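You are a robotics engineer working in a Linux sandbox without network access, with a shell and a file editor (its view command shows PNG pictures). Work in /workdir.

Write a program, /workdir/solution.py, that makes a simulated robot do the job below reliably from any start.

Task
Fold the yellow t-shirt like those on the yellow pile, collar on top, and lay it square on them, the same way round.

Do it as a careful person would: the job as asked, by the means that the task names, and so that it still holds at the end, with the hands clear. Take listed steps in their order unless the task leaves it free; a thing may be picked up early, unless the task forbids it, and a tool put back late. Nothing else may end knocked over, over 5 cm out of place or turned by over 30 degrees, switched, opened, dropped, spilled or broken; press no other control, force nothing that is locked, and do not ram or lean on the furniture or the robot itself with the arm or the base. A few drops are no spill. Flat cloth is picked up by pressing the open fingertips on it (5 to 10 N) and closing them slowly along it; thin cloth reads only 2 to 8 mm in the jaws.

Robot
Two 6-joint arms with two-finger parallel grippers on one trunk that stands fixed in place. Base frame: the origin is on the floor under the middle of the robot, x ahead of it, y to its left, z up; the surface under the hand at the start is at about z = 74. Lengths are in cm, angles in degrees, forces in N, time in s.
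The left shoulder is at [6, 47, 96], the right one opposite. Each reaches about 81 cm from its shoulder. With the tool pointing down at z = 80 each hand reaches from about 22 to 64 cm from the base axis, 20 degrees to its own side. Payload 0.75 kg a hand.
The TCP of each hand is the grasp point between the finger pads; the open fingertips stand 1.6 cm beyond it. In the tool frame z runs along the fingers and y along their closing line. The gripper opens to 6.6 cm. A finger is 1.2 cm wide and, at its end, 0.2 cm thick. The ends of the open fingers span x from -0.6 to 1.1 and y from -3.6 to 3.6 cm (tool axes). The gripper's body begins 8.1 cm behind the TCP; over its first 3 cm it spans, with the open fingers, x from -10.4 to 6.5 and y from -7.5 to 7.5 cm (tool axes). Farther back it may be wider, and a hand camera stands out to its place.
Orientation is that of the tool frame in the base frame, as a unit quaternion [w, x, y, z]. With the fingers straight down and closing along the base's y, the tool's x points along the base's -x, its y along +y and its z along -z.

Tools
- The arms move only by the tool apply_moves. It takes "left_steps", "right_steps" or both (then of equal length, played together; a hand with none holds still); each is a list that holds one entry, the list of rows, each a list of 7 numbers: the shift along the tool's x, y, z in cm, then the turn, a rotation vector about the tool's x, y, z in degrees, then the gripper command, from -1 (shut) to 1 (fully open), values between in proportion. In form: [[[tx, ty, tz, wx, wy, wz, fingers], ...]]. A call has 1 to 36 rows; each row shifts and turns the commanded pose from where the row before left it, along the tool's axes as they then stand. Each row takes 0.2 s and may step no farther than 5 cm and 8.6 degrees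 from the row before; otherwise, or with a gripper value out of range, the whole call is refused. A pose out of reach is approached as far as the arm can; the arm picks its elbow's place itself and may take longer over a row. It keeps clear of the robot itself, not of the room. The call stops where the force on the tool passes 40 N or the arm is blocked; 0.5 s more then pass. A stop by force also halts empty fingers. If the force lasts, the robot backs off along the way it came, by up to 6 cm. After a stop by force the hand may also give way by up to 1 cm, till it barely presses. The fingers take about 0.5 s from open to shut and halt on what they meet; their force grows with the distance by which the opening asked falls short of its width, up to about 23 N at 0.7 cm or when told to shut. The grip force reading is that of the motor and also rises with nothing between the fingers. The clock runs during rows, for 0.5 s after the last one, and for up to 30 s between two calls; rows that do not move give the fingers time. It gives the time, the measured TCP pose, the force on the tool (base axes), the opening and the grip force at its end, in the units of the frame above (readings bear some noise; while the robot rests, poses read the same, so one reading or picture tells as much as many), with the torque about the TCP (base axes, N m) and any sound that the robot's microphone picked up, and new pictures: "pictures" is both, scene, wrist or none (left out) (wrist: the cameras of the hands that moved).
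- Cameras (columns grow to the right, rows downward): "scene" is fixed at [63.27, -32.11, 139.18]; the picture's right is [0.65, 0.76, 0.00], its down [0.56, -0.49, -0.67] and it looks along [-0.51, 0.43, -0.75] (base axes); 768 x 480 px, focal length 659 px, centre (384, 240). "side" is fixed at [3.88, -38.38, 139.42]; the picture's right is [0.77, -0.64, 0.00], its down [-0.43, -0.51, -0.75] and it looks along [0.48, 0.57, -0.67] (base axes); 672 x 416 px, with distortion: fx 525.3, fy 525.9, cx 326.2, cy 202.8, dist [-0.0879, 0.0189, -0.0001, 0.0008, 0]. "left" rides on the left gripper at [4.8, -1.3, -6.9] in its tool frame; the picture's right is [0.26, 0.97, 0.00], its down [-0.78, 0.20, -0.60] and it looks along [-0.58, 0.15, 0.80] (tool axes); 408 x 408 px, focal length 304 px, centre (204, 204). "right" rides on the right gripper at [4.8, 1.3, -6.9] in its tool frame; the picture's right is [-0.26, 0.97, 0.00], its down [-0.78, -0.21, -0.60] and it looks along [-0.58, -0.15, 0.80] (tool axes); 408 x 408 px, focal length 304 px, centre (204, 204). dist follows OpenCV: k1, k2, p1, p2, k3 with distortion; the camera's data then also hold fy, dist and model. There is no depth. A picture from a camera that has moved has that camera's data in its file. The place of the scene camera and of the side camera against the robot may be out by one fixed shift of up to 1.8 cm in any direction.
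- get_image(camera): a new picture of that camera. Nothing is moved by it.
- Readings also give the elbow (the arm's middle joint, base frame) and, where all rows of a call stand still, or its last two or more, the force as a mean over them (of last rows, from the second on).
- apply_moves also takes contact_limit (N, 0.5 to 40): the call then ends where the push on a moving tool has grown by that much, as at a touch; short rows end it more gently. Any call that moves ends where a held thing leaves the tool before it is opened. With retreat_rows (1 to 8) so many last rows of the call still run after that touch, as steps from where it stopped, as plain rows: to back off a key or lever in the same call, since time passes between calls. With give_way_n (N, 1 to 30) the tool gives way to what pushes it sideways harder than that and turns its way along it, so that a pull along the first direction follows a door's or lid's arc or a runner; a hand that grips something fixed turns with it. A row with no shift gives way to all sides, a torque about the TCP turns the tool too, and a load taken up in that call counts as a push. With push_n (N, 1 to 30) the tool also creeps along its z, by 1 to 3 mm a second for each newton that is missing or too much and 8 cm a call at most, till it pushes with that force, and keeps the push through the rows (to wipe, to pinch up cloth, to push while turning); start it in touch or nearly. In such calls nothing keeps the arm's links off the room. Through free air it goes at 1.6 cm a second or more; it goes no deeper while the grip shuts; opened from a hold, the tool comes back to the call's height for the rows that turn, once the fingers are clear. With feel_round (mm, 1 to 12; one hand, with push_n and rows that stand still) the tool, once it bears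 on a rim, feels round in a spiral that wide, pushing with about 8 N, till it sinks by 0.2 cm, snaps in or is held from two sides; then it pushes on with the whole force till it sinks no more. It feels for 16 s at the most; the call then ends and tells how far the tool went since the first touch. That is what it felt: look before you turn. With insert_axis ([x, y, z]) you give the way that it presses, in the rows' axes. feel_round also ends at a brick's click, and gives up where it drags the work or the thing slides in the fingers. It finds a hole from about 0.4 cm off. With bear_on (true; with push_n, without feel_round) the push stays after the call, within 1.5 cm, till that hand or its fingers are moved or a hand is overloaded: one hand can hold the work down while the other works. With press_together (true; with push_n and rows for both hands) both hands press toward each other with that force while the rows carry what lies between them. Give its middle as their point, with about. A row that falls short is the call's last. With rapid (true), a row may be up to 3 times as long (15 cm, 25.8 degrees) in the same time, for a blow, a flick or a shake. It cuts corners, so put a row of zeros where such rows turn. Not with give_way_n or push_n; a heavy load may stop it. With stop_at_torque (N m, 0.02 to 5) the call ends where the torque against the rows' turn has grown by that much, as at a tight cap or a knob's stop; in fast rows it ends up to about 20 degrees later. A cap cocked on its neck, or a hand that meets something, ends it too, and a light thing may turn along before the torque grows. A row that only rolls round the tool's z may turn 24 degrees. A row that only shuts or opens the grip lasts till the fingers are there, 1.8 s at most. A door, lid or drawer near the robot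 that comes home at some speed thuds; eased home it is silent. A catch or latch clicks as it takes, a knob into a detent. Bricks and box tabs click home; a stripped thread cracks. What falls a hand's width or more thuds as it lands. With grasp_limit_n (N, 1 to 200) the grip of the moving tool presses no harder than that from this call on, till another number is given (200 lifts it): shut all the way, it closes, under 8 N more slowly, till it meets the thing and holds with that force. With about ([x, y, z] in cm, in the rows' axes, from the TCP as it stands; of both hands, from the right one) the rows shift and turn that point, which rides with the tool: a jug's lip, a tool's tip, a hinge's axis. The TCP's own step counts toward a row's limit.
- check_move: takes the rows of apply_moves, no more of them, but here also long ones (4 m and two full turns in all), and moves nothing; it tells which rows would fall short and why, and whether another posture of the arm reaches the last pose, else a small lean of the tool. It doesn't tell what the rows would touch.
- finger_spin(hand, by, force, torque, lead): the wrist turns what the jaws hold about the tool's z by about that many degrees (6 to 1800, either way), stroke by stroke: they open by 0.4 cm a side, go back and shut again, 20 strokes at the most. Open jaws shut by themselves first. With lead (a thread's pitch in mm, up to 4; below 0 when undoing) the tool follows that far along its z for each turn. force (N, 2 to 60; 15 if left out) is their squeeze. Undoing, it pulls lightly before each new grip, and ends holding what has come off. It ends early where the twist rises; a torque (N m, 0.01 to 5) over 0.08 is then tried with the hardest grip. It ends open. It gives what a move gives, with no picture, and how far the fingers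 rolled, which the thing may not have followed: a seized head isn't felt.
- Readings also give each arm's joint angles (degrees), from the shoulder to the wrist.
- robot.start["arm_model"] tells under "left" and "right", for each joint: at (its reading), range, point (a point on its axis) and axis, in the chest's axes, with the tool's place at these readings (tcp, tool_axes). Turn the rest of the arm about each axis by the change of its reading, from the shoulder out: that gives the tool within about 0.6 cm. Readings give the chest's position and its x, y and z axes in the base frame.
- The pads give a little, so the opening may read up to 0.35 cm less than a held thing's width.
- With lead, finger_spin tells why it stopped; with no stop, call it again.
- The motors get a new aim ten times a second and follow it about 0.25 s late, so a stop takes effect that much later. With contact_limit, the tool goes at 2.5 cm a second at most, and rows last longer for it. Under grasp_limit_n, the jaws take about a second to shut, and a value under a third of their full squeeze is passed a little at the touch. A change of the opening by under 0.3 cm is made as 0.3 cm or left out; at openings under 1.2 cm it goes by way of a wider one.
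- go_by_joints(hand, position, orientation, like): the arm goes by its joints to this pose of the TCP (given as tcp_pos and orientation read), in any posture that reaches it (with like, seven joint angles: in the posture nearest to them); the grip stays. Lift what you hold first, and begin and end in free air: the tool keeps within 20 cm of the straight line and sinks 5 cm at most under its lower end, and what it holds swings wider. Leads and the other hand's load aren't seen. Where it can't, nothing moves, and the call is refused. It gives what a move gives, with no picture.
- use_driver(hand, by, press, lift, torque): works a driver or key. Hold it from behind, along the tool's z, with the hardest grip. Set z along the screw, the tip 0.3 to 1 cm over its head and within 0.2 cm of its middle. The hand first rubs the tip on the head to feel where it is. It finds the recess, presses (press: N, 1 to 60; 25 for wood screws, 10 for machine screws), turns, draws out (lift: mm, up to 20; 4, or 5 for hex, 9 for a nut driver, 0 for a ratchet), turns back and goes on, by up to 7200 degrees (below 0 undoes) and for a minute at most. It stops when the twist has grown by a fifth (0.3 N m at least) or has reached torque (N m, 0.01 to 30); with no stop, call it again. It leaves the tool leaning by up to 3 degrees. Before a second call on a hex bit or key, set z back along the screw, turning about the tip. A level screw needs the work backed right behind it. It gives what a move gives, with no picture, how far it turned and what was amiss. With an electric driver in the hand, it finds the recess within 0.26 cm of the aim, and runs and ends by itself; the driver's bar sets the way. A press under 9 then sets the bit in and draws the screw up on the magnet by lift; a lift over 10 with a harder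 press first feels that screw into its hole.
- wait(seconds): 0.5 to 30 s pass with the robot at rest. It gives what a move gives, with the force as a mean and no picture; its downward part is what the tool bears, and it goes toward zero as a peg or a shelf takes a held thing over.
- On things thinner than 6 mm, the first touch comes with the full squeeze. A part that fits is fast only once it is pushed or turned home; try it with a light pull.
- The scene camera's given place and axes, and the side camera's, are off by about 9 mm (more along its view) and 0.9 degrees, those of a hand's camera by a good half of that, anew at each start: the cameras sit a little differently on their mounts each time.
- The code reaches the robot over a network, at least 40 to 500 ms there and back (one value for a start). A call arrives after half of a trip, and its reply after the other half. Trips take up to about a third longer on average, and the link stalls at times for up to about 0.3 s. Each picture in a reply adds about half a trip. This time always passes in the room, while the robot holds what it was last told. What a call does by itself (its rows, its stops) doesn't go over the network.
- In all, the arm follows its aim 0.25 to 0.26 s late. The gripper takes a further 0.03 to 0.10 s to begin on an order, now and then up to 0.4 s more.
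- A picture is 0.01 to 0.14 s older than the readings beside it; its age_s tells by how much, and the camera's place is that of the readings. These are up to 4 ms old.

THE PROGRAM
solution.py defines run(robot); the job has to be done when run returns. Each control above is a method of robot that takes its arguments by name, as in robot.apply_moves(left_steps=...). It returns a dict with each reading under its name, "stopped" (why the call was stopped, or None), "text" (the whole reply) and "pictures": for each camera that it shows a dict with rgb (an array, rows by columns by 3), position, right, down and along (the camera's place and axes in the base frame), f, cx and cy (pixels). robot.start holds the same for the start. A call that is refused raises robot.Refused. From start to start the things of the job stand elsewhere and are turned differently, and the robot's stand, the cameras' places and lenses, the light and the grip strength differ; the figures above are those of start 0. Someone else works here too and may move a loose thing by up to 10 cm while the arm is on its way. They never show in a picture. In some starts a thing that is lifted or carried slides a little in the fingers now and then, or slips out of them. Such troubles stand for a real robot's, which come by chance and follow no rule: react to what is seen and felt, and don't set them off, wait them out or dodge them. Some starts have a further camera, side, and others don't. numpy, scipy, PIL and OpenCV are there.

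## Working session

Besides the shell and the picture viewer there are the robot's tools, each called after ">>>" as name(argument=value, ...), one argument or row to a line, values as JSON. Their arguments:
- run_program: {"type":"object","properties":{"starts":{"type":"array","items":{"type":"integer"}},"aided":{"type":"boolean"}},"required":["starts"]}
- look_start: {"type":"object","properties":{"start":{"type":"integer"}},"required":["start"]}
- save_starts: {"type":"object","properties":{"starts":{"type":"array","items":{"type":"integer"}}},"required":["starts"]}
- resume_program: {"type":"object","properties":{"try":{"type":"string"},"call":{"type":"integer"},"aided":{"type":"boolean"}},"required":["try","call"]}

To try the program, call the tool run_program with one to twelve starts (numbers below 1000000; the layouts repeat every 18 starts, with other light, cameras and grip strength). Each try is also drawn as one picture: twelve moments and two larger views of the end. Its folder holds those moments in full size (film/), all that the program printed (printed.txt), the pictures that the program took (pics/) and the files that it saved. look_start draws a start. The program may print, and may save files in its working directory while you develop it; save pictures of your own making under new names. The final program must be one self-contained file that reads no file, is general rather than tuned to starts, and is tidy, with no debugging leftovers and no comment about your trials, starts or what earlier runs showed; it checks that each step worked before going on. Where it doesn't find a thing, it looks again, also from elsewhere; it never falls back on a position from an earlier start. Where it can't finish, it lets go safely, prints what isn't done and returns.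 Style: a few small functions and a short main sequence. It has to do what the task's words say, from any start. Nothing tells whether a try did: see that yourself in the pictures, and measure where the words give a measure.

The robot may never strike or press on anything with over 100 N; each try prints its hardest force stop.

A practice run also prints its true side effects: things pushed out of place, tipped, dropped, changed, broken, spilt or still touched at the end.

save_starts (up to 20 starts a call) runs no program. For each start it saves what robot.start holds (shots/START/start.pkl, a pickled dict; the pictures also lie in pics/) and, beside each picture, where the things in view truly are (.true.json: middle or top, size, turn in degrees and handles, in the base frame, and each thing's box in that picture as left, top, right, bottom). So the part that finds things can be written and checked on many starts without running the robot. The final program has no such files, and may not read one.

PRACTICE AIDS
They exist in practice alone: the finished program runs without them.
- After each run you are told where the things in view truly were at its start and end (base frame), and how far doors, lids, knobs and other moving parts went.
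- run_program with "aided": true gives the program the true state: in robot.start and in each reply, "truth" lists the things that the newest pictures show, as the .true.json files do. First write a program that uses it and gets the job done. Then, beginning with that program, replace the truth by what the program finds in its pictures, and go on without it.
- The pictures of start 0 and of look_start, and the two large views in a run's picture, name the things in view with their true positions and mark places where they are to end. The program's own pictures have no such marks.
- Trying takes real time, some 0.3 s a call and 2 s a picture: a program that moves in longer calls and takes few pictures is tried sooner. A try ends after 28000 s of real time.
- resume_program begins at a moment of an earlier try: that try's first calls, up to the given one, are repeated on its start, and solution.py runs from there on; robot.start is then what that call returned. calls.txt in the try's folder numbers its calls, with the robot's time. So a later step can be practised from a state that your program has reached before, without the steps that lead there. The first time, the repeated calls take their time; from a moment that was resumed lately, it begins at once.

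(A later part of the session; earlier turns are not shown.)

```bash
cd /workdir && ls runs | tail -15 && wc -l dev/main.py && cat dev/main.py
```

```text
032_start26
032_start33
032_start7
033_start72
033_start73
033_start75
033_start76
033_start77
033_start79
033_start80
033_start81
033_start82
033_start84
033_start87
033_start89
964 dev/main.py
"""Fold the yellow t-shirt and lay it on the yellow pile.

Points and directions on the table are complex numbers, x + iy. A hand's pose is an array:
fingertip x, y, z, then yaw, tilt (along the closing line), lean (across it) and grip command.
"""
import re
from contextlib import contextmanager, suppress

import cv2
import numpy as np
from scipy.ndimage import map_coordinates
from scipy.optimize import least_squares
from scipy.spatial.transform import Rotation as Rot
from scipy.stats import theilslopes

HANDS = ("left", "right")
SIDE = {"left": 1, "right": -1}
SHOULDER = {"left": 6 + 47j, "right": 6 - 47j}
X, Y, Z, YAW, TILT, LEAN, GRIP = range(7)
DOWN = Rot.from_euler("y", 180, degrees=True)
TIP, WRIST = 1.6, 21.6  # the fingertip beyond the TCP and the wrist behind the fingertip
SHOULDER_Z, LINK, REACH = 96, 30.3, 58.5  # the wrist keeps within REACH of the shoulder
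TABLE = 74.0
PILE_TOP, PILE_LENGTH, PILE_WIDTH = 78.2, 22.9, 18.9
LOOK = {"left": (28, 24, 115, -92, 11, -8, 1), "right": (28, -24, 115, 92, -11, -8, 1),
        "pile": (29, -44, 116, 92, -11, -14, 1)}
CELL = 0.25
GRID = np.arange(10, 92, CELL)[None, :] + 1j * np.arange(-78, 46, CELL)[:, None]


class Trouble(Exception):
    """A step did not work."""


def tries(failure, count=3):
    """A few goes at a step, which is to leave the loop once it has worked."""
    yield from range(count)
    raise Trouble(failure)


def unit(degrees):
    return np.exp(1j * np.radians(degrees))


def angle(direction):
    return np.angle(direction, deg=True)


# ---------------------------------------------------------------- moving

def pose(at, z, yaw, tilt=0, lean=0, grip=1):
    return np.array([at.real, at.imag, z, yaw, tilt, lean, grip], float)


def change(p, by=0j, **values):
    q = p + [by.real, by.imag, 0, 0, 0, 0, 0]
    for name, value in values.items():
        q[("x", "y", "z", "yaw", "tilt", "lean", "grip").index(name)] = value
    return q


def rotation(p):
    return Rot.from_euler("ZXY", [p[YAW], p[TILT], -p[LEAN]], degrees=True) * DOWN


def posed(tip, turn, like):
    """The pose with this fingertip and rotation; its grip and its whole turns of yaw are those of another."""
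    yaw, tilt, lean = (turn * DOWN.inv()).as_euler("ZXY", degrees=True)
    return np.array([*tip, like[YAW] + (yaw - like[YAW] + 180) % 360 - 180, tilt, -lean, like[GRIP]])


def behind(p, distance):
    return p[:3] - rotation(p).apply([0, 0, distance])


def wrist(hand, p):
    """The wrist's place, from the shoulder."""
    return behind(p, WRIST) - [SHOULDER[hand].real, SHOULDER[hand].imag, SHOULDER_Z]


def stretch(hand, p):
    """How far the arm has to reach for a pose; a low wrist, which strains the shoulder, counts as farther."""
    place = wrist(hand, p)
    return np.linalg.norm(place) + max(0, -place[Z] - 1) * 0.5


def wrist_axes(hand, p):
    """The axes of the arm's last three joints."""
    place, tool = wrist(hand, p), rotation(p).apply([0, 0, 1])
    below = np.cross(place, np.cross(place, [0, 0, 1]))
    forearm = place / 2 + below / np.linalg.norm(below) * np.sqrt(max(0, LINK ** 2 - place @ place / 4))
    axes = np.array([forearm, np.cross(forearm, tool), tool])
    return axes / np.linalg.norm(axes, axis=1, keepdims=True)


def within_reach(hand, p, reach=REACH):
    """The pose, leaning by no more than the arm needs to get there."""
    for slant in (2, -2):
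        while reach < stretch(hand, p) > stretch(hand, q := change(p, lean=np.clip(p[LEAN] + slant, -44, 44))):
            p = q
    return p


def eased(hand, p):
    """The pose, with the wrist drawn toward the shoulder if the arm is too short for it."""
    way = unit(angle(wrist(hand, p) @ [1, 1j, 0]) - p[YAW])
    slant = np.array([0, 0, 0, 0, way.imag, way.real, 0])
    while REACH + 0.8 < stretch(hand, p) > stretch(hand, p + slant):
        p = p + slant
    return p


def in_rows(starts, ways, step, grip_step):
    """The hands' ways in equally many rows, none of them too long."""
    path = {hand: [starts[hand]] for hand in ways}
    for goals in zip(*ways.values()):
        gaps = [goal - path[hand][-1] for hand, goal in zip(ways, goals)]
        count = max(max(np.linalg.norm(g[:3]) / step, np.linalg.norm(g[3:6]) / 6.5, abs(g[GRIP]) / grip_step, 1)
                    for g in gaps)
        for hand, goal in zip(ways, goals):
            path[hand] += list(np.linspace(path[hand][-1], goal, int(np.ceil(count - 1e-6)) + 1)[1:])
    return {hand: poses[1:] for hand, poses in path.items()}


def row(p, q):
    """The robot's row from one pose to the next."""
    back = rotation(p).inv()
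    return [*back.apply(behind(q, TIP) - behind(p, TIP)).tolist(),
            *(back * rotation(q)).as_rotvec(degrees=True).tolist(), float(np.clip(q[GRIP], -1, 1))]


def easy_yaw(hand, yaw):
    """Of the two yaws with this closing line, the one that is easier on the wrist."""
    easy = -55 * SIDE[hand]
    return easy + (yaw - easy + 90) % 180 - 90


class Arms:
    """Moves the hands through poses and keeps track of where they are commanded to be."""

    def __init__(self, robot):
        self.robot, self.reply = robot, robot.start
        self.aim = {hand: self.reading(hand, pose(0j, 0, 0)) for hand in HANDS}
        self.wrist_offsets = {hand: np.zeros(3) for hand in HANDS}
        self.holding = {}

    def reading(self, hand, like):
        turn = Rot.from_quat(np.roll(self.reply[hand + "_orientation"], -1))
        return posed(self.reply[hand + "_tcp_pos"] + turn.apply([0, 0, TIP]), turn, like)

    def width(self, hand):
        return self.reply[hand + "_grip_width"]

    def trued(self, hand, p):
        """The pose to ask for so that the hand truly stands as wanted, though its wrist joints read wrong."""
        error = Rot.from_rotvec(self.wrist_offsets[hand] @ wrist_axes(hand, p), degrees=True)
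        return posed(p[:3], error.inv() * rotation(p), p)

    def go(self, ways, step=4.0, grip_step=0.7, hold=0, **options):
        """Take each hand through its list of poses, all in step, and hold for some rows."""
        path = in_rows(self.aim, ways, step, grip_step)
        if "push_n" in options:  # press straight down, however the hands lean
            down = sum(rotation(p).inv().apply([0, 0, -1]) for poses in path.values() for p in poses)
            options["insert_axis"] = (down / np.linalg.norm(down)).tolist()
        else:
            path = {hand: [eased(hand, p) for p in poses] for hand, poses in path.items()}
        path = {hand: poses + poses[-1:] * hold for hand, poses in path.items()}
        for _ in tries("an arm cannot follow its way", 8):
            path = in_rows(self.aim, path, step, grip_step)
            done = self.send({hand: poses[:36] for hand, poses in path.items()}, options)
            path = {hand: poses[done:] for hand, poses in path.items()}
            if not any(path.values()):
                return

    def send(self, path, options):
        """One call of the robot. Gives the number of rows that are done with."""
        steps = {hand + "_steps": [[row(p, q) for p, q in zip([self.aim[hand]] + poses, poses)]]
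                 for hand, poses in path.items()}
        try:
            self.reply = self.robot.apply_moves(**steps, **options)
        except self.robot.Refused as refusal:
            raise Trouble(refusal) from None
        short = re.search(r"hand out of reach.*?row (\d+).*?short by ([\d.]+) cm", self.reply["text"])
        for hand, poses in path.items():
            astray = self.reply["stopped"] or short or "push_n" in options
            last = poses[min(int(short[1]), len(poses)) - 1] if short else poses[-1]
            self.aim[hand] = self.reading(hand, last) if astray else last
        if self.reply["stopped"] or short and float(short[2]) > 2:
            raise Trouble(self.reply["stopped"] or "a pose is out of reach")
        return int(short[1]) if short else 36

    def follow(self, ways, **options):
        self.go({hand: [self.trued(hand, p) for p in way] for hand, way in ways.items()}, **options)

    def rise(self, hands=HANDS, z=88):
        self.go({hand: [change(self.aim[hand], z=max(z, self.aim[hand][Z]))] for hand in hands})

    def hover(self, spots):
        """Come down from above to just over the spots."""
        self.follow({hand: [change(p, z=p[Z] + 12), change(p, z=p[Z] + 4)] for hand, p in spots.items()})
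        for hand, p in spots.items():  # the next rows make up for what the hand trails its command
            self.aim[hand] = np.r_[self.reading(hand, p)[:Z], self.aim[hand][Z:]]
        self.follow({hand: [change(p, z=p[Z] + 0.6)] for hand, p in spots.items()}, step=1.2, hold=1)

    def shut_on(self, hands, press):
        """Press down and shut the fingers. Cloth that shifts between them ends a call early."""
        self.go({hand: [self.aim[hand]] for hand in hands}, hold=5, push_n=press)
        for _ in range(4):
            with suppress(Trouble):
                return self.go({hand: [self.aim[hand]] * 2 + [change(self.aim[hand], grip=-1)] for hand in hands},
                               grip_step=0.2, hold=1, push_n=press)
            for hand in hands:
                self.aim[hand][GRIP] = self.width(hand) / 3.3 - 1.1 if self.width(hand) > 2 else -1

    def pinch(self, spots, press):
        """Press the open fingertips on the cloth and close them along it, till each hand holds front and back.

        A hand that gets too little tries again, farther in from the edge. Gives the spots that are held.
        """
        spots = {hand: within_reach(hand, p, REACH - 2 + stretch(hand, p) - stretch(hand, self.trued(hand, p)))
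                 for hand, p in spots.items()}
        inward = unit(angle((spots["right"] - spots["left"])[:2] @ [1, 1j]))
        self.hover(spots)
        self.holding = spots
        self.shut_on(spots, press)
        for tilt in (0, 2.5, -2.5):
            if not (weak := [hand for hand in HANDS if not TWO_LAYERS <= self.width(hand) < 1.5]):
                break
            for hand in weak:
                by = 1.1 if self.width(hand) < 0.1 else 0.5
                spots[hand] = change(spots[hand], by * SIDE[hand] * inward, lean=spots[hand][LEAN] + 3.3 * by)
            self.go({hand: [change(self.aim[hand], z=self.aim[hand][Z] + z, grip=grip) for z, grip in ((1.3, -1), (2.6, -0.2))]
                     for hand in weak})
            self.hover({hand: change(spots[hand], tilt=spots[hand][TILT] + tilt, grip=spots[hand][GRIP] + 0.3)
                        for hand in weak})
            self.shut_on(weak, press + 2)
        if min(map(self.width, HANDS)) < 0.1:
            raise Trouble("a hand gets no hold of the cloth")
        return spots

    def release(self, ways):
        self.follow(ways, step=2.5)
        self.holding = {}

    def let_go(self):
        """Put down what the hands hold where they took it up, and take them clear."""
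        with suppress(Trouble):
            if self.holding:
                self.follow({hand: [change(p, z=p[Z] + 1.5, grip=-1)] for hand, p in self.holding.items()}, step=2)
        self.holding = {}
        with suppress(Trouble):
            self.go({hand: [change(self.aim[hand], grip=max(0, self.aim[hand][GRIP]))] for hand in HANDS})
        with suppress(Trouble):
            self.rise()

    @contextmanager
    def guard(self):
        """If a move goes wrong, let go, so that the step can look at what came of it."""
        try:
            yield
        except Trouble as trouble:
            print("A move was cut short:", trouble)
            self.let_go()


# ---------------------------------------------------------------- seeing


def grow(mask, cells):
    return cv2.dilate(mask.astype(np.uint8), cv2.getStructuringElement(cv2.MORPH_ELLIPSE, (2 * cells + 1,) * 2)) > 0


def sample(image, at):
    return map_coordinates(image, [at.imag, at.real], float, order=1, mode="nearest")


def distance_field(mask):
    """Distance to the mask's edge in cells, below zero inside."""
    inside = mask.astype(np.uint8)
    field = cv2.distanceTransform(1 - inside, cv2.DIST_L2, 5) - cv2.distanceTransform(inside, cv2.DIST_L2, 5)
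    return cv2.GaussianBlur(field - 0.5 * np.sign(field), (0, 0), 1)


def on_grid(image, at):
    return sample(image, (at - GRID[0, 0]) / CELL)


def contours(mask, least):
    found = cv2.findContours(mask.astype(np.uint8), cv2.RETR_EXTERNAL, cv2.CHAIN_APPROX_NONE)[0]
    return [c for c in found if cv2.contourArea(c) > least]


def filled(shape, outlines):
    return cv2.drawContours(np.zeros(shape, np.uint8), outlines, -1, 1, -1) > 0


class View:
    """One picture of a hand's camera: where it shows yellow cloth, and where the fingers hide the table."""

    def __init__(self, picture, error):
        self.picture, self.error = picture, error
        self.centre = picture["cx"] + 1j * picture["cy"] - (0.5 + 0.5j)
        self.rgb = cv2.GaussianBlur(picture["rgb"].astype(np.float32), (0, 0), 0.8)
        r, g, b = self.rgb.transpose(2, 0, 1)
        tone = (np.minimum(r, g) - b) / (np.minimum(r, g) + 6) * (g > 0.55 * r) * (g < 1.15 * r)
        level, light = (np.median(a[tone > 0.5]) if (tone > 0.5).any() else 1 for a in (tone, r))
        light = max(light, 0.8 * np.percentile(r, 85))
        self.hue = g / (r + 6)
        yellow = (tone > 0.6 * level) & (r > 0.2 * light)
        dark = (self.rgb.max(2) < 0.42 * light) & ~yellow
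        labels = cv2.connectedComponents(cv2.morphologyEx(dark.astype(np.uint8), cv2.MORPH_OPEN, np.ones((5, 5))))[1]
        self.hidden = grow(np.isin(labels, np.r_[labels[:, 0], labels[:, -1], labels[-1]]) & (labels > 0), 4)
        self.hidden |= np.pad(np.zeros(np.subtract(r.shape, 6), bool), 3, constant_values=True)
        self.blobs = contours(~grow(~grow(yellow, 2), 2), 500)
        self.yellow = filled(r.shape, self.blobs)

    def camera(self):
        axes = [self.picture[name] for name in ("right", "down", "along")]
        return self.picture["position"] + self.error[:3], Rot.from_rotvec(self.error[3:], degrees=True).apply(axes)

    def pixel(self, at, z):
        place, axes = self.camera()
        q = (np.stack([at.real, at.imag, np.full(at.shape, z)], -1) - place) @ axes.T
        return self.centre + self.picture["f"] * (q[..., 0] + 1j * q[..., 1]) / np.maximum(q[..., 2], 1)

    def point(self, pixel, z):
        place, axes = self.camera()
        q = (pixel - self.centre) / self.picture["f"]
        ray = np.c_[q.real, q.imag, np.ones(len(q))] @ axes
        return (place + ray * ((z - place[2]) / np.minimum(ray[:, 2:], -0.05)))[:, :2] @ [1, 1j]


def swung(error, degrees):
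    """A camera's errors of place and direction, once its arm has swung about the shoulder."""
    return Rot.from_euler("z", degrees, degrees=True).apply(error.reshape(2, 3)).ravel()
< truncated lines 353-678 >
..., frame, floor, points):
        poses = [self.poses(frame, forward, floor + z, *rest) for forward, z, *rest in points]
        return {hand: [both[hand] for both in poses] for hand in HANDS}

    def take(self, frame, opening):
        self.arms.pinch(self.poses(frame, 0, TABLE + 1, 0, opening), HALF_PRESS)
        offsets = {hand: frame.local(p[X] + 1j * p[Y]).imag for hand, p in self.arms.aim.items()}
        self.lean += 2 * (self.offsets["left"] - self.offsets["right"] - offsets["left"] + offsets["right"])
        self.offsets = offsets
        self.spread(TENSION)

    def follow(self, frame, floor, points, **options):
        self.arms.follow(self.ways(frame, floor, points), **options)

    def release(self, frame, floor, forward, z, tilt, away):
        self.arms.release(self.ways(frame, floor, [(forward, z + 0.1, tilt, -0.2), (forward + away, z + 3, tilt, -0.2),
                                                   (forward + away, 12, tilt, -0.2)]))


def shove(arms, strip):
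    """Slide the strip lengthwise away from the robot. Its drag draws the hands together, so they spread."""
    crest, start = Crest(arms, max(6.4, strip.width / 2 - 2.55), SPLAY), strip.across(SHOVE_U)
    shift = NECK_X - SHOVE_U - start.origin
    shift = shift.real + 1j * np.clip(shift.imag, -2, 2)
    turn = np.clip(-angle(start.direction), -6, 6)
    poses = []
    for t in np.linspace(0, 1, 7):
        poses.append(crest.poses(Frame(start.origin + shift * t, start.direction * unit(turn * t)), 0, SHOVE_Z, 0, 1))
        crest.spread(SPREAD * (0.4 if t < 0.1 else 0.12))
    slide(arms, {hand: [both[hand] for both in poses] for hand in HANDS}, SHOVE_Z)


def tuck(arms, strip):
    """Lift the strip near its hem till the hem hangs free, and lay it down with the hem beneath."""
    line, crest = strip.across(strip.length - TUCK), Crest(arms, max(5.9, strip.width / 2 - 2.2))
    crest.take(line, TUCK_OPENING)
    t, e = TUCK, TUCK_END
    crest.follow(line, TABLE, [(1, 4, -10), (t + 2 + e, t + TUCK_LIFT, -32)], step=2, hold=1)
    crest.follow(line, TABLE, [(t + e, t, -32), (5 + e, 0.6 * t, -25), (1.5 + e, 3.2, -15), (e, 1.8, -5)], step=2, hold=1)
    crest.release(line, TABLE, e, 1.8, -5, -0.7)


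def drag_onto(arms, strip, way, pile):
    """Take the strip by its middle, roll that over the tucked end and draw it across the pile, collar trailing."""
    line, crest = strip.across(MIDDLE), Crest(arms, max(5.6, strip.width / 2 - 2.4), SPLAY)
    crest.take(line, DRAG_OPENING)
    crest.follow(line, TABLE, [(way * (unit(a).real - 1), 1.5 + way * unit(a).imag, -15) for a in (12, 35, 60)], step=1.6)
    pile = Frame(pile.origin, pile.direction * unit(-2.5))  # the left shoulder spreads on the way
    end = END + max(0, 21 - min(p[X] for p in crest.poses(pile, END, PILE_TOP).values()))
    arms.holding = crest.poses(pile, end, PILE_TOP + 0.9, 14)
    crest.follow(pile, PILE_TOP, DRAG, step=1.6)
    crest.follow(pile, PILE_TOP, [(end, 2.4, 14)], step=1.4, hold=1)
    crest.release(pile, PILE_TOP, end, 2.4, 14, 0)


# ---------------------------------------------------------------- sliding the pile

class Push:
    """A push of the pile by one of its sides, along the arc from one frame to another. The frames may be arrays."""

    def __init__(self, start, end):
        self.start, self.end = start, end
        self.turn = angle(end.direction / start.direction)
        chord = (end.origin - start.origin) / start.direction / unit(self.turn / 2) + 1e-6
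        self.side = unit(90 * np.round(angle(chord) / 90))
        self.chord = chord / self.side
        self.depth = np.where(abs(self.side.imag) > 0.5, PILE_WIDTH, PILE_LENGTH) / 2
        self.room = (PILE_WIDTH + PILE_LENGTH) / 2 - self.depth - 5.5
        self.offset = -(self.depth * self.chord.imag + 120 * np.radians(self.turn)) / np.maximum(self.chord.real, 4)

    def at(self, t):
        """The pile's frame, the fingertips' place and their heading after a share of the push."""
        arc = self.chord * t * np.sinc(self.turn * t / 360) / np.sinc(self.turn / 360) * unit(self.turn * t / 2)
        pile = Frame(self.start.world(arc * self.side), self.start.direction * unit(self.turn * t))
        tips = pile.world(self.side * (1j * np.clip(self.offset, -self.room, self.room) - self.depth - 0.5))
        return pile, tips, pile.direction * self.side

    def strain(self, hand):
        """How far the push takes a hand too near the robot or too far from its shoulder."""
        strain = 0
        for t in (0, 0.5, 1):
            _, tips, heading = self.at(t)
            outward = tips - 2 * heading * (t == 0) - SHOULDER[hand]
            radial = (outward / heading).real / abs(outward)
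            faults = (3 * (20.2 + 2.5 * heading.real - outward.real), (abs(outward) - 57 - 3 * radial) / 2,
                      radial * (radial > 0) * (33 - abs(outward)) / 4, outward.imag * SIDE[hand] - 18)
            strain = strain + sum(np.maximum(0, fault) ** 2 for fault in faults)
        return strain

    def cost(self, intrusion):
        """How awkward and how unsure the push is. The collar end is soft, and best not pushed on."""
        cost = (3 + (self.chord.real / 27) ** 4 + (self.chord.imag / 1.2) ** 2 + (self.offset / self.room) ** 4
                + (self.turn / 40) ** 4 + 10 * (self.side.real < -0.5) + np.minimum(*map(self.strain, HANDS)))
        for pile in (self.at(0.4)[0], self.at(0.7)[0], self.end):
            cost = cost + np.maximum(0, 30.5 - pile.origin.real) ** 2 + np.maximum(0, intrusion(pile)) ** 2
        return cost

    def way(self, hand, lean, gap):
        """The hand's poses, from a gap before the pile. It leans back as far as the robot and the wall leave room."""
        t = np.r_[0, np.linspace(0, 1, int(abs(self.chord) / PUSH_STEP) + 2)]
        _, tips, heading = self.at(t)
        room = min((tips[0].real - 25) / max(heading[0].real, 0.1), (tips[0].imag + 51) / max(heading[0].imag, 0.1))
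        tips[0] -= (gap - 0.8 * (room < 0)) * heading[0]
        outward = tips - SHOULDER[hand]
        yaw, lean = angle(heading[0]) + self.turn * t, min(lean, max(4, 2.7 * room))
        yaw -= 360 * np.round((yaw - angle(outward)).mean() / 360)
        if abs(yaw - angle(outward)).max() > 160:
            yaw, lean = yaw - 180 * np.sign((yaw - angle(outward)).mean()), -lean
        return [within_reach(hand, pose(at, TABLE + 0.6, a, lean=lean)) for at, a in zip(tips, yaw)]


def plan_push(pile, goal, slack, intrusion):
    """The first of up to four pushes that bring the pile most surely to the goal, give or take a slight turn."""
    sides, lengths, bends = (a.ravel() for a in np.meshgrid(unit(90 * np.arange(4)), np.arange(3, 32, 2.5),
                                                            np.linspace(-2.4, 2.4, 9)))
    turns = np.clip(lengths * bends, -45, 45)
    arcs = sides * lengths * unit(turns / 2)
    misses = np.linspace(-slack, slack, 5)
    via, to_go = Frame(np.full(5, goal.origin), goal.direction * unit(misses)), (misses / 8) ** 2
    x, y, azimuth = (a.ravel() for a in np.meshgrid(np.arange(32, 60, 4.5), np.arange(-55, -9, 4.5), np.arange(-40, 41, 10)))
    stages = (Frame(via[:, None].world(arcs).ravel(), (via.direction[:, None] * unit(turns)).ravel()),
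              Frame(x + 1j * y, unit(azimuth)), Frame(pile.world(arcs), pile.direction * unit(turns)))

    def totals(start):
        push = Push(start, via)
        unsure = ((push.chord.real / 18) ** 2 + (push.turn / (12 + slack)) ** 2) * (via.origin == goal.origin)
        return push.cost(intrusion) + unsure + to_go

    for stage in stages:
        least = totals(stage[:, None]).min(1)
        best = least.argsort()[:400]
        via = Frame(np.r_[via.origin, stage.origin[best]], np.r_[via.direction, stage.direction[best]])
        to_go = np.r_[to_go, least[best]]
    return Push(pile, via[totals(pile).argmin()])


def push_pile(arms, push, lean):
    """Feel for the table beside the pile, and push the pile with the fingertips held just clear of the table."""
    hand = min(reversed(HANDS), key=push.strain)
    for gap in tries("the fingers find no room beside the pile", 2):
        way = push.way(hand, lean, 2.8 + 2 * gap)
        arms.hover({hand: way[0]})
        arms.go({hand: [arms.aim[hand]]}, hold=7, push_n=SETTLE)
        if arms.aim[hand][Z] < TABLE + 1.5:
            break
        arms.rise([hand])
    table, sag, heading = arms.aim[hand][Z], SAG, push.at(0.5)[2]
    for p in way:  # fingertips that go away from the shoulder would lock on the table; the others may brush it
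        level = table + np.clip(0.4 + unit(angle((p[X] + 1j * p[Y] - SHOULDER[hand]) / heading)).real, 0.1, CLEAR)
        arms.follow({hand: [change(p, z=level + sag)]}, contact_limit=25)
        low = level - arms.reading(hand, p)[Z]
        sag += min(low, low / 2)
    arms.go({hand: [change(arms.aim[hand], -2 * push.at(1)[2], z=level + sag + 1)]})


class Pile:
    """The pile of folded shirts: where it stood, and where it was seen last."""

    def __init__(self, arms, eyes):
        self.arms, self.eyes, self.top = arms, eyes, PILE_TOP
        self.home = self.frame = eyes.first_pile()

    def look(self, guess=None, grips=(1,)):
        self.frame, self.views = self.eyes.pile(guess or self.frame, self.top, grips)

    def slide(self, goal, slack, lean, arrived, intrusion=lambda pile: -1):
        """Push the pile and look at it, till it has arrived. It is kept from the wall and from overshooting."""
        right = min(self.home.origin.imag - 2.5, SHOULDER["right"].imag + 3)
        left = max(self.frame.origin.imag, goal.origin.imag) + 1
        blocked = False
        for count in tries("the pile does not get to its place", 10):
            if arrived(self.frame, count):
                return
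            push = plan_push(self.frame, goal, slack,
                             lambda pile: np.maximum(intrusion(pile), np.maximum(right - pile.origin.imag, pile.origin.imag - left)))
            slant, blocked = 0 if blocked else lean, True
            with self.arms.guard():
                push_pile(self.arms, push, slant)
                blocked = False
            self.look(push.at(0.5 if blocked else 1)[0])

    def cloth(self):
        """The yellow cells on and beside the pile, in its frame."""
        found = shapes(self.views, [TABLE + 0.6])
        return self.frame.local(np.concatenate([s.cells for s in found if abs(s.middle - self.frame.origin) < 45]))


# ---------------------------------------------------------------- the steps

def turn_crosswise(arms, eyes, pattern):
    """Turn the shirt's collar to the left, so that each hand reaches one end of the side folds."""
    shirt = pattern.frame
    y = shirt.world(pattern.length / 2).imag
    goal = Frame(45.3 + 1j * (y + np.clip(1 - y, -4.5, 4.5) + pattern.length / 2), -1j)
    for _ in tries("the shirt does not turn crosswise"):
        with arms.guard():
            turn_cloth(arms, shirt, goal, SPOTS, SLIDE_Z)
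        shirt = pattern.locate(eyes.cloth())
        if shirt.near(goal, 5, 10):
            return shirt


def fold_sides(arms, eyes, pattern, shirt):
    """Fold the near side under, then the far one."""
    for count in tries("the near side does not fold under"):
        with arms.guard():
            fold_side(arms, pattern, shirt, -1)
        shape = eyes.cloth()
        shirt = pattern.locate_by_half(shape, shirt)
        if shape.breadth(shirt.direction) < pattern.half_span + 7.8 + 2 * count:
            break
    for _ in tries("the far side does not fold under"):
        with arms.guard():
            fold_side(arms, pattern, shirt, 1)
        shape = eyes.cloth()
        if shape.breadth(shirt.direction) < PILE_WIDTH + 4.5:
            return Strip(shape.cells, shirt.direction)
        shirt = pattern.locate_by_half(shape, shirt)


def turn_collar_away(arms, eyes, strip):
    goal = Frame(TURNED_X + 0j, unit(177))
    for _ in tries("the folded shirt does not turn"):
        with arms.guard():
            turn_cloth(arms, strip.frame, goal, STRIP_SPOTS, STRIP_Z)
        strip = Strip(eyes.cloth((-1, 1)).cells, -1 - 1j)
        if strip.frame.near(goal, 7, 15):
            return strip


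def make_room(arms, eyes, strip):
    for _ in tries("the folded shirt does not slide out"):
        with arms.guard():
            shove(arms, strip)
        strip = Strip(eyes.cloth((-1, 1)).cells, part=(15, 42))
        if strip.frame.origin.real > NECK_X - 3.5:
            return strip


def tuck_hem(arms, eyes, strip):
    length = strip.length
    for _ in tries("the hem does not tuck under"):
        with arms.guard():
            tuck(arms, strip)
        strip = Strip(eyes.cloth((-1, 1)).cells, part=(4, 26))
        if strip.length < length - TUCK / 2:
            return strip


def fetch_pile(pile, strip):
    """Slide the pile in between the robot and the shirt."""
    dock = Frame(DOCK_X + 1j * strip.frame.world(strip.length + 10).imag, (-strip.frame.direction) ** 0.5)

    def intrusion(frame):
        edge = [frame.local(strip.frame.world(strip.length - u + 0.5j * v * strip.width))
                for u, v in ((0, -1), (0, 0), (0, 1), (7, 1), (14, 1), (21, 1))]
        overlaps = [np.minimum(PILE_LENGTH / 2 + 2.5 - abs(p.real), PILE_WIDTH / 2 + 5 - abs(p.imag)) for p in edge]
        return np.max(overlaps, 0)

    def arrived(frame, count):
        miss = dock.local(frame.origin)
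        return frame.near(dock, 4 + 0.2 * count, 12 + count) and miss.imag > -2 and miss.real > -1.5 - 0.1 * count

    pile.slide(dock, 4, LEAN_OUT, arrived, intrusion)


def lay_on_pile(arms, pile, way):
    for _ in tries("the shirt does not get onto the pile"):
        pile.look(grips=(-1, 1))
        cells = pile.cloth()
        cells = cells[cells.real > PILE_LENGTH / 2 + 3.5]
        if len(cells) == 0 or cells.real.max() < PILE_LENGTH / 2 + MIDDLE + 3:
            raise Trouble("the shirt lies only partly on the pile")
        with arms.guard():
            drag_onto(arms, Strip(pile.frame.world(cells), part=(4, 26)), way, pile.frame)
        pile.top = PILE_TOP + 1
        pile.look()
        if np.percentile(pile.cloth().real, 99) < PILE_LENGTH / 2 + 6:
            return


def put_pile_back(pile):
    pile.slide(pile.home, 14, BACK_LEAN, lambda frame, count: frame.near(pile.home, 2.4 + 0.15 * count, 17 + count))


def run(robot):
    arms = Arms(robot)
    eyes = Eyes(arms)
    try:
        pattern = eyes.first_look()
        shirt = turn_crosswise(arms, eyes, pattern)
        strip = fold_sides(arms, eyes, pattern, shirt)
        strip = turn_collar_away(arms, eyes, strip)
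        strip = make_room(arms, eyes, strip)
        strip = tuck_hem(arms, eyes, strip)
        pile = Pile(arms, eyes)
        try:
            fetch_pile(pile, strip)
            lay_on_pile(arms, pile, strip.length - MIDDLE)
        finally:
            put_pile_back(pile)
    except Trouble as trouble:
        arms.let_go()
        print("Not done:", trouble)
```

```bash
cd /workdir && cat dev/dbg.py dev/var.py dev/mk.sh
```

```text
# ================= DEBUG LAYER
import sys, pickle, traceback
np.set_printoptions(precision=1, suppress=True, linewidth=200)
KEYS={(63.3, -32.1, 139.2): 0, (65.6, -29.2, 135.3): 1, (60.6, -45.7, 122.9): 2, (59.2, 38.2, 129.1): 3, (1.4, -37.3, 138.0): 4, (1.8, 29.3, 142.8): 5, (70.2, 1.2, 140.8): 6, (3.6, 32.7, 144.5): 7, (65.9, 41.5, 122.8): 8, (-10.4, 39.6, 125.4): 9, (3.0, -36.6, 133.7): 10, (66.1, 36.2, 124.5): 11, (65.2, 22.4, 140.3): 12, (27.5, 48.4, 132.5): 13, (-4.5, 45.8, 125.4): 14, (66.5, -8.4, 142.6): 15, (55.2, 42.6, 131.5): 16, (68.5, 11.3, 139.8): 17, (7.2, -40.0, 140.8): 18, (1.4, 34.6, 140.4): 19, (-2.0, 33.8, 134.9): 20, (-12.8, -45.1, 123.6): 21, (71.1, 4.4, 144.5): 22, (34.7, 52.7, 132.5): 23, (6.4, 35.1, 143.0): 24, (-6.3, 36.5, 130.1): 25, (66.8, 16.1, 140.6): 26, (64.0, -15.5, 143.1): 27, (61.7, -20.4, 140.5): 28, (62.0, -32.9, 143.4): 29, (38.0, -46.5, 129.4): 30, (-2.4, 50.6, 121.9): 31, (65.7, 30.2, 134.2): 32, (-10.6, 43.7, 123.8): 33, (2.5, -30.4, 141.9): 34, (-1.4, -30.6, 140.5): 35}
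PILES={0:(37.2,-45.5,-57),1:(42.4,-41.2,-121),2:(34.1,-44,-75),3:(44.6,-45.1,-113),4:(57.6,-51.8,-117),5:(38.7,-43.3,-117),6:(50.4,-37.5,-76),7:(46,-45,-71),8:(39.8,-42.4,-120),9:(44.9,-42.2,-114),10:(37.8,-45.2,-109),11:(58.3,-47.7,-89),12:(41.6,-41.2,-82),13:(35.8,-37.7,-58),14:(37.1,-38.7,-88),15:(51.7,-41.6,-113),16:(39,-47.8,-103),17:(36.3,-45,-118)}
def log(*a):
    with open('log.txt','a') as f: print(*a,file=f)
def joints(h,p):
    M=rotation(p).as_matrix(); w=p[:3]-21.6*M[:,2]-[6,47*SIDE[h],96]; d=np.linalg.norm(w); L1,L2=30.58,30.0
    az=np.arctan2(w[1],w[0]); e=np.array([np.cos(az),np.sin(az),0]); s=np.array([-e[1],e[0],0])
    el=np.arcsin(w[2]/d)+np.arccos(np.clip((L1*L1+d*d-L2*L2)/(2*L1*d),-1,1))
    f=w-L1*(np.cos(el)*e+[0,0,np.sin(el)]); f/=np.linalg.norm(f)
    a,b,c=Rot.from_matrix(np.stack([np.cross(s,f),s,f],1).T@M).as_euler('ZYZ',degrees=True)
    return np.array([-SIDE[h]*np.degrees(az),78.7-np.degrees(el),d,-SIDE[h]*a,b,-SIDE[h]*c,w[0]+6])
class D: n=0; sheet=[]; truth=[]; views=None; calls=0
def caller():
    return '/'.join([f.name for f in traceback.extract_stack() if f.name not in('run','send','go','_send','caller','_run','<module>','follow','views_','main','<lambda>','search','_push','_hover','_pile','_cloth','look','_fitted') and 'solution' in f.filename][-3:])
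def _send(s,path,options,old=Arms.send):
    tag=caller(); err=''; D.calls+=1
    for h,ps in path.items():
        J=np.array([joints(h,p) for p in [s.aim[h]]+ps])
        if J[:,2].max()>59.8 or abs(J[:,5]).max()>168 or J[:,4].max()>122 or abs(np.diff(J[:,[3,5]],axis=0)).max()>25 or J[:,1].max()>69 or J[:,6].min()<21.5: log('LIMIT',tag,h,J.min(0),J.max(0))
    want={h:ps[-1] for h,ps in path.items()}
    try: return old(s,path,options)
    except Trouble as e: err=str(e)[:170]; raise
    finally:
        D.truth=s.reply.get('truth') or D.truth
        sh=re.search(r'\w+ hand out of reach.*',s.reply['text']); err+=sh[0][:200] if sh else ''
        for h in path: log(f"{D.calls:3d} {tag} t={s.reply['time_s']:.0f} {h[0]}",want[h],'off',(s.reading(h,want[h])-want[h])[:6],'F',np.array(s.reply[h+'_contact_force']),'w',s.width(h),err and 'ERR '+err)
        if options.get('pictures')=='both': log('SNAP',D.calls,[(t['neck'],t['own_corners']) if 'neck' in t else (t['centre'][:2],t['yaw']) for t in s.reply.get('truth',[]) if 'shirt' in t['name']])
        if tag.endswith('shut_on') and want[h][GRIP]<-.9: log('PINCH',{h[0]:s.width(h) for h in path})
Arms.send=_send
def top(views,z=74.5,x=(14,86),y=(-64,34),k=5):
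    G=np.arange(x[1],x[0],-1/k)[:,None]+1j*np.arange(y[1],y[0],-1/k)[None,:]; out=np.zeros(G.shape+(3,)); W=np.zeros(G.shape)+1e-9
    for v in views:
        p=v.pixel(G,z); c=v.camera()[0]; w=(sample(v.hidden,p)==0)/(abs(G-c[0]-1j*c[1])**2+50**2)**4*1e14
        im=v.picture['rgb'].astype('f'); im=im*190/np.median(im[...,0][v.yellow]) if v.yellow.any() else im
        out+=cv2.remap(im,p.real.astype('f'),p.imag.astype('f'),cv2.INTER_CUBIC)*w[...,None]; W+=w
    im=np.clip(out/W[...,None],0,255).astype(np.uint8)
    for a in range(20,90,10):
        for b in range(-60,40,10): cv2.circle(im,(int((y[1]-b)*k),int((x[1]-a)*k)),1,(0,0,255),-1)
    return im
def views_(s,*a,old=Eyes.views,**k):
    V=old(s,*a,**k); D.views=V; D.n+=1
    cv2.imwrite(f'L{D.n:02d}.png',top(V,74.5 if 'pile' not in caller()[-5:] or 'first_look' in caller() else 78.7)[:,:,::-1])
    t=[(t['centre'],t['yaw']) if 'yaw' in t else ('neck',t['neck'],'own',t['own_corners'],'cor',t['corners'],'top',t['top_z'],t['lies_open']) for t in D.truth if 'shirt' in t['name']]
    log(f'LOOK {D.n} call {D.calls}',caller(),t); return V
Eyes.views=views_
def _match(views,guess,top,sweep=45,old=match_pile):
    F,sc=old(views,guess,top,sweep); log('PILE',f'{sc:.2f} {F.origin:.1f} {angle(F.direction):.1f}'); return F,sc
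match_pile=_match
def _calib(views,old=calibrate):
    r=old(views); log('CALIB',round(r,2),*[v.error for v in views]); return r
calibrate=_calib
def profile(shape,F):
    L=F.local(shape.cells); us=np.arange(3,43,5.5); s=[L.imag[abs(L.real-u)<.5] for u in us]
    log('PROF',f'{F.origin:.1f} {angle(F.direction):.1f} u {L.real.min():.1f} {L.real.max():.1f}','lo',np.array([a.min() if len(a) else 0 for a in s]),'hi',np.array([a.max() if len(a) else 0 for a in s]))
def wrap(name,fn):
    old=globals()[name]; globals()[name]=lambda *a,**k: fn(old,*a,**k)
def _fitted(s,points,outside,keep=lambda local:slice(None),old=Frame.fitted):
    F=old(s,points,outside,keep); log('FIT',caller(),f'{F.origin:.1f} {angle(F.direction):.1f} misfit {F.misfit:.2f} from {s.origin:.1f} {angle(s.direction):.1f}'); return F
Frame.fitted=_fitted
def _cloth(s,grips=(1,),old=Eyes.cloth):
    S=old(s,grips); v=np.ptp(S.cells.imag)>np.ptp(S.cells.real)-8; F=Frame(S.middle,-1j if v else -1); L=F.local(S.cells)
    profile(S,Frame(F.world(L.real.min()+1.5),F.direction)); log('BREADTH',round(S.breadth(F.direction),1)); return S
Eyes.cloth=_cloth
def _strip(s,*a,old=Strip.__init__,**k):
    old(s,*a,**k); log('STRIP',f'{s.frame.origin:.1f} {angle(-s.frame.direction):.1f} L {s.length:.1f} w {s.width:.1f}')
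Strip.__init__=_strip
def _push(old,arms,p,lean):
    log('PUSH',min(reversed(HANDS),key=p.strain)[0],f'{p.start.origin:.1f} {angle(p.start.direction):.0f} > {p.end.origin:.1f} {angle(p.end.direction):.0f} chord {p.chord:.1f} off {p.offset:.1f} cost {p.cost(lambda p:0):.1f}'); old(arms,p,lean)
wrap('push_pile',_push)
_print=print
def print(*a,**k):
    _print(*a,**k)
    if 'file' not in k: log('PRINT',*a)
def _hover(s,spots,*a,old=Arms.hover):
    if 'turn' in caller(): log('TURN',{h[0]:p for h,p in spots.items()})
    old(s,spots,*a)
Arms.hover=_hover
_run=run
def run(robot):
    k=KEYS.get(tuple(robot.start['pictures']['scene']['position'].round(1)),-1)
    v=VARIANTS[int(abs(robot.start['pictures']['scene']['position'][0])*100)%len(VARIANTS)]; globals().update(v); log('VARIANT',k,v)
    try: _run(robot)
    except Exception: log('CRASH',traceback.format_exc()[-600:])
VARIANTS=[{},dict(TUCK_OPENING=.55,DRAG_OPENING=.55)]
cd /workdir; cat dev/main.py dev/dbg.py dev/var.py > solution.py
```

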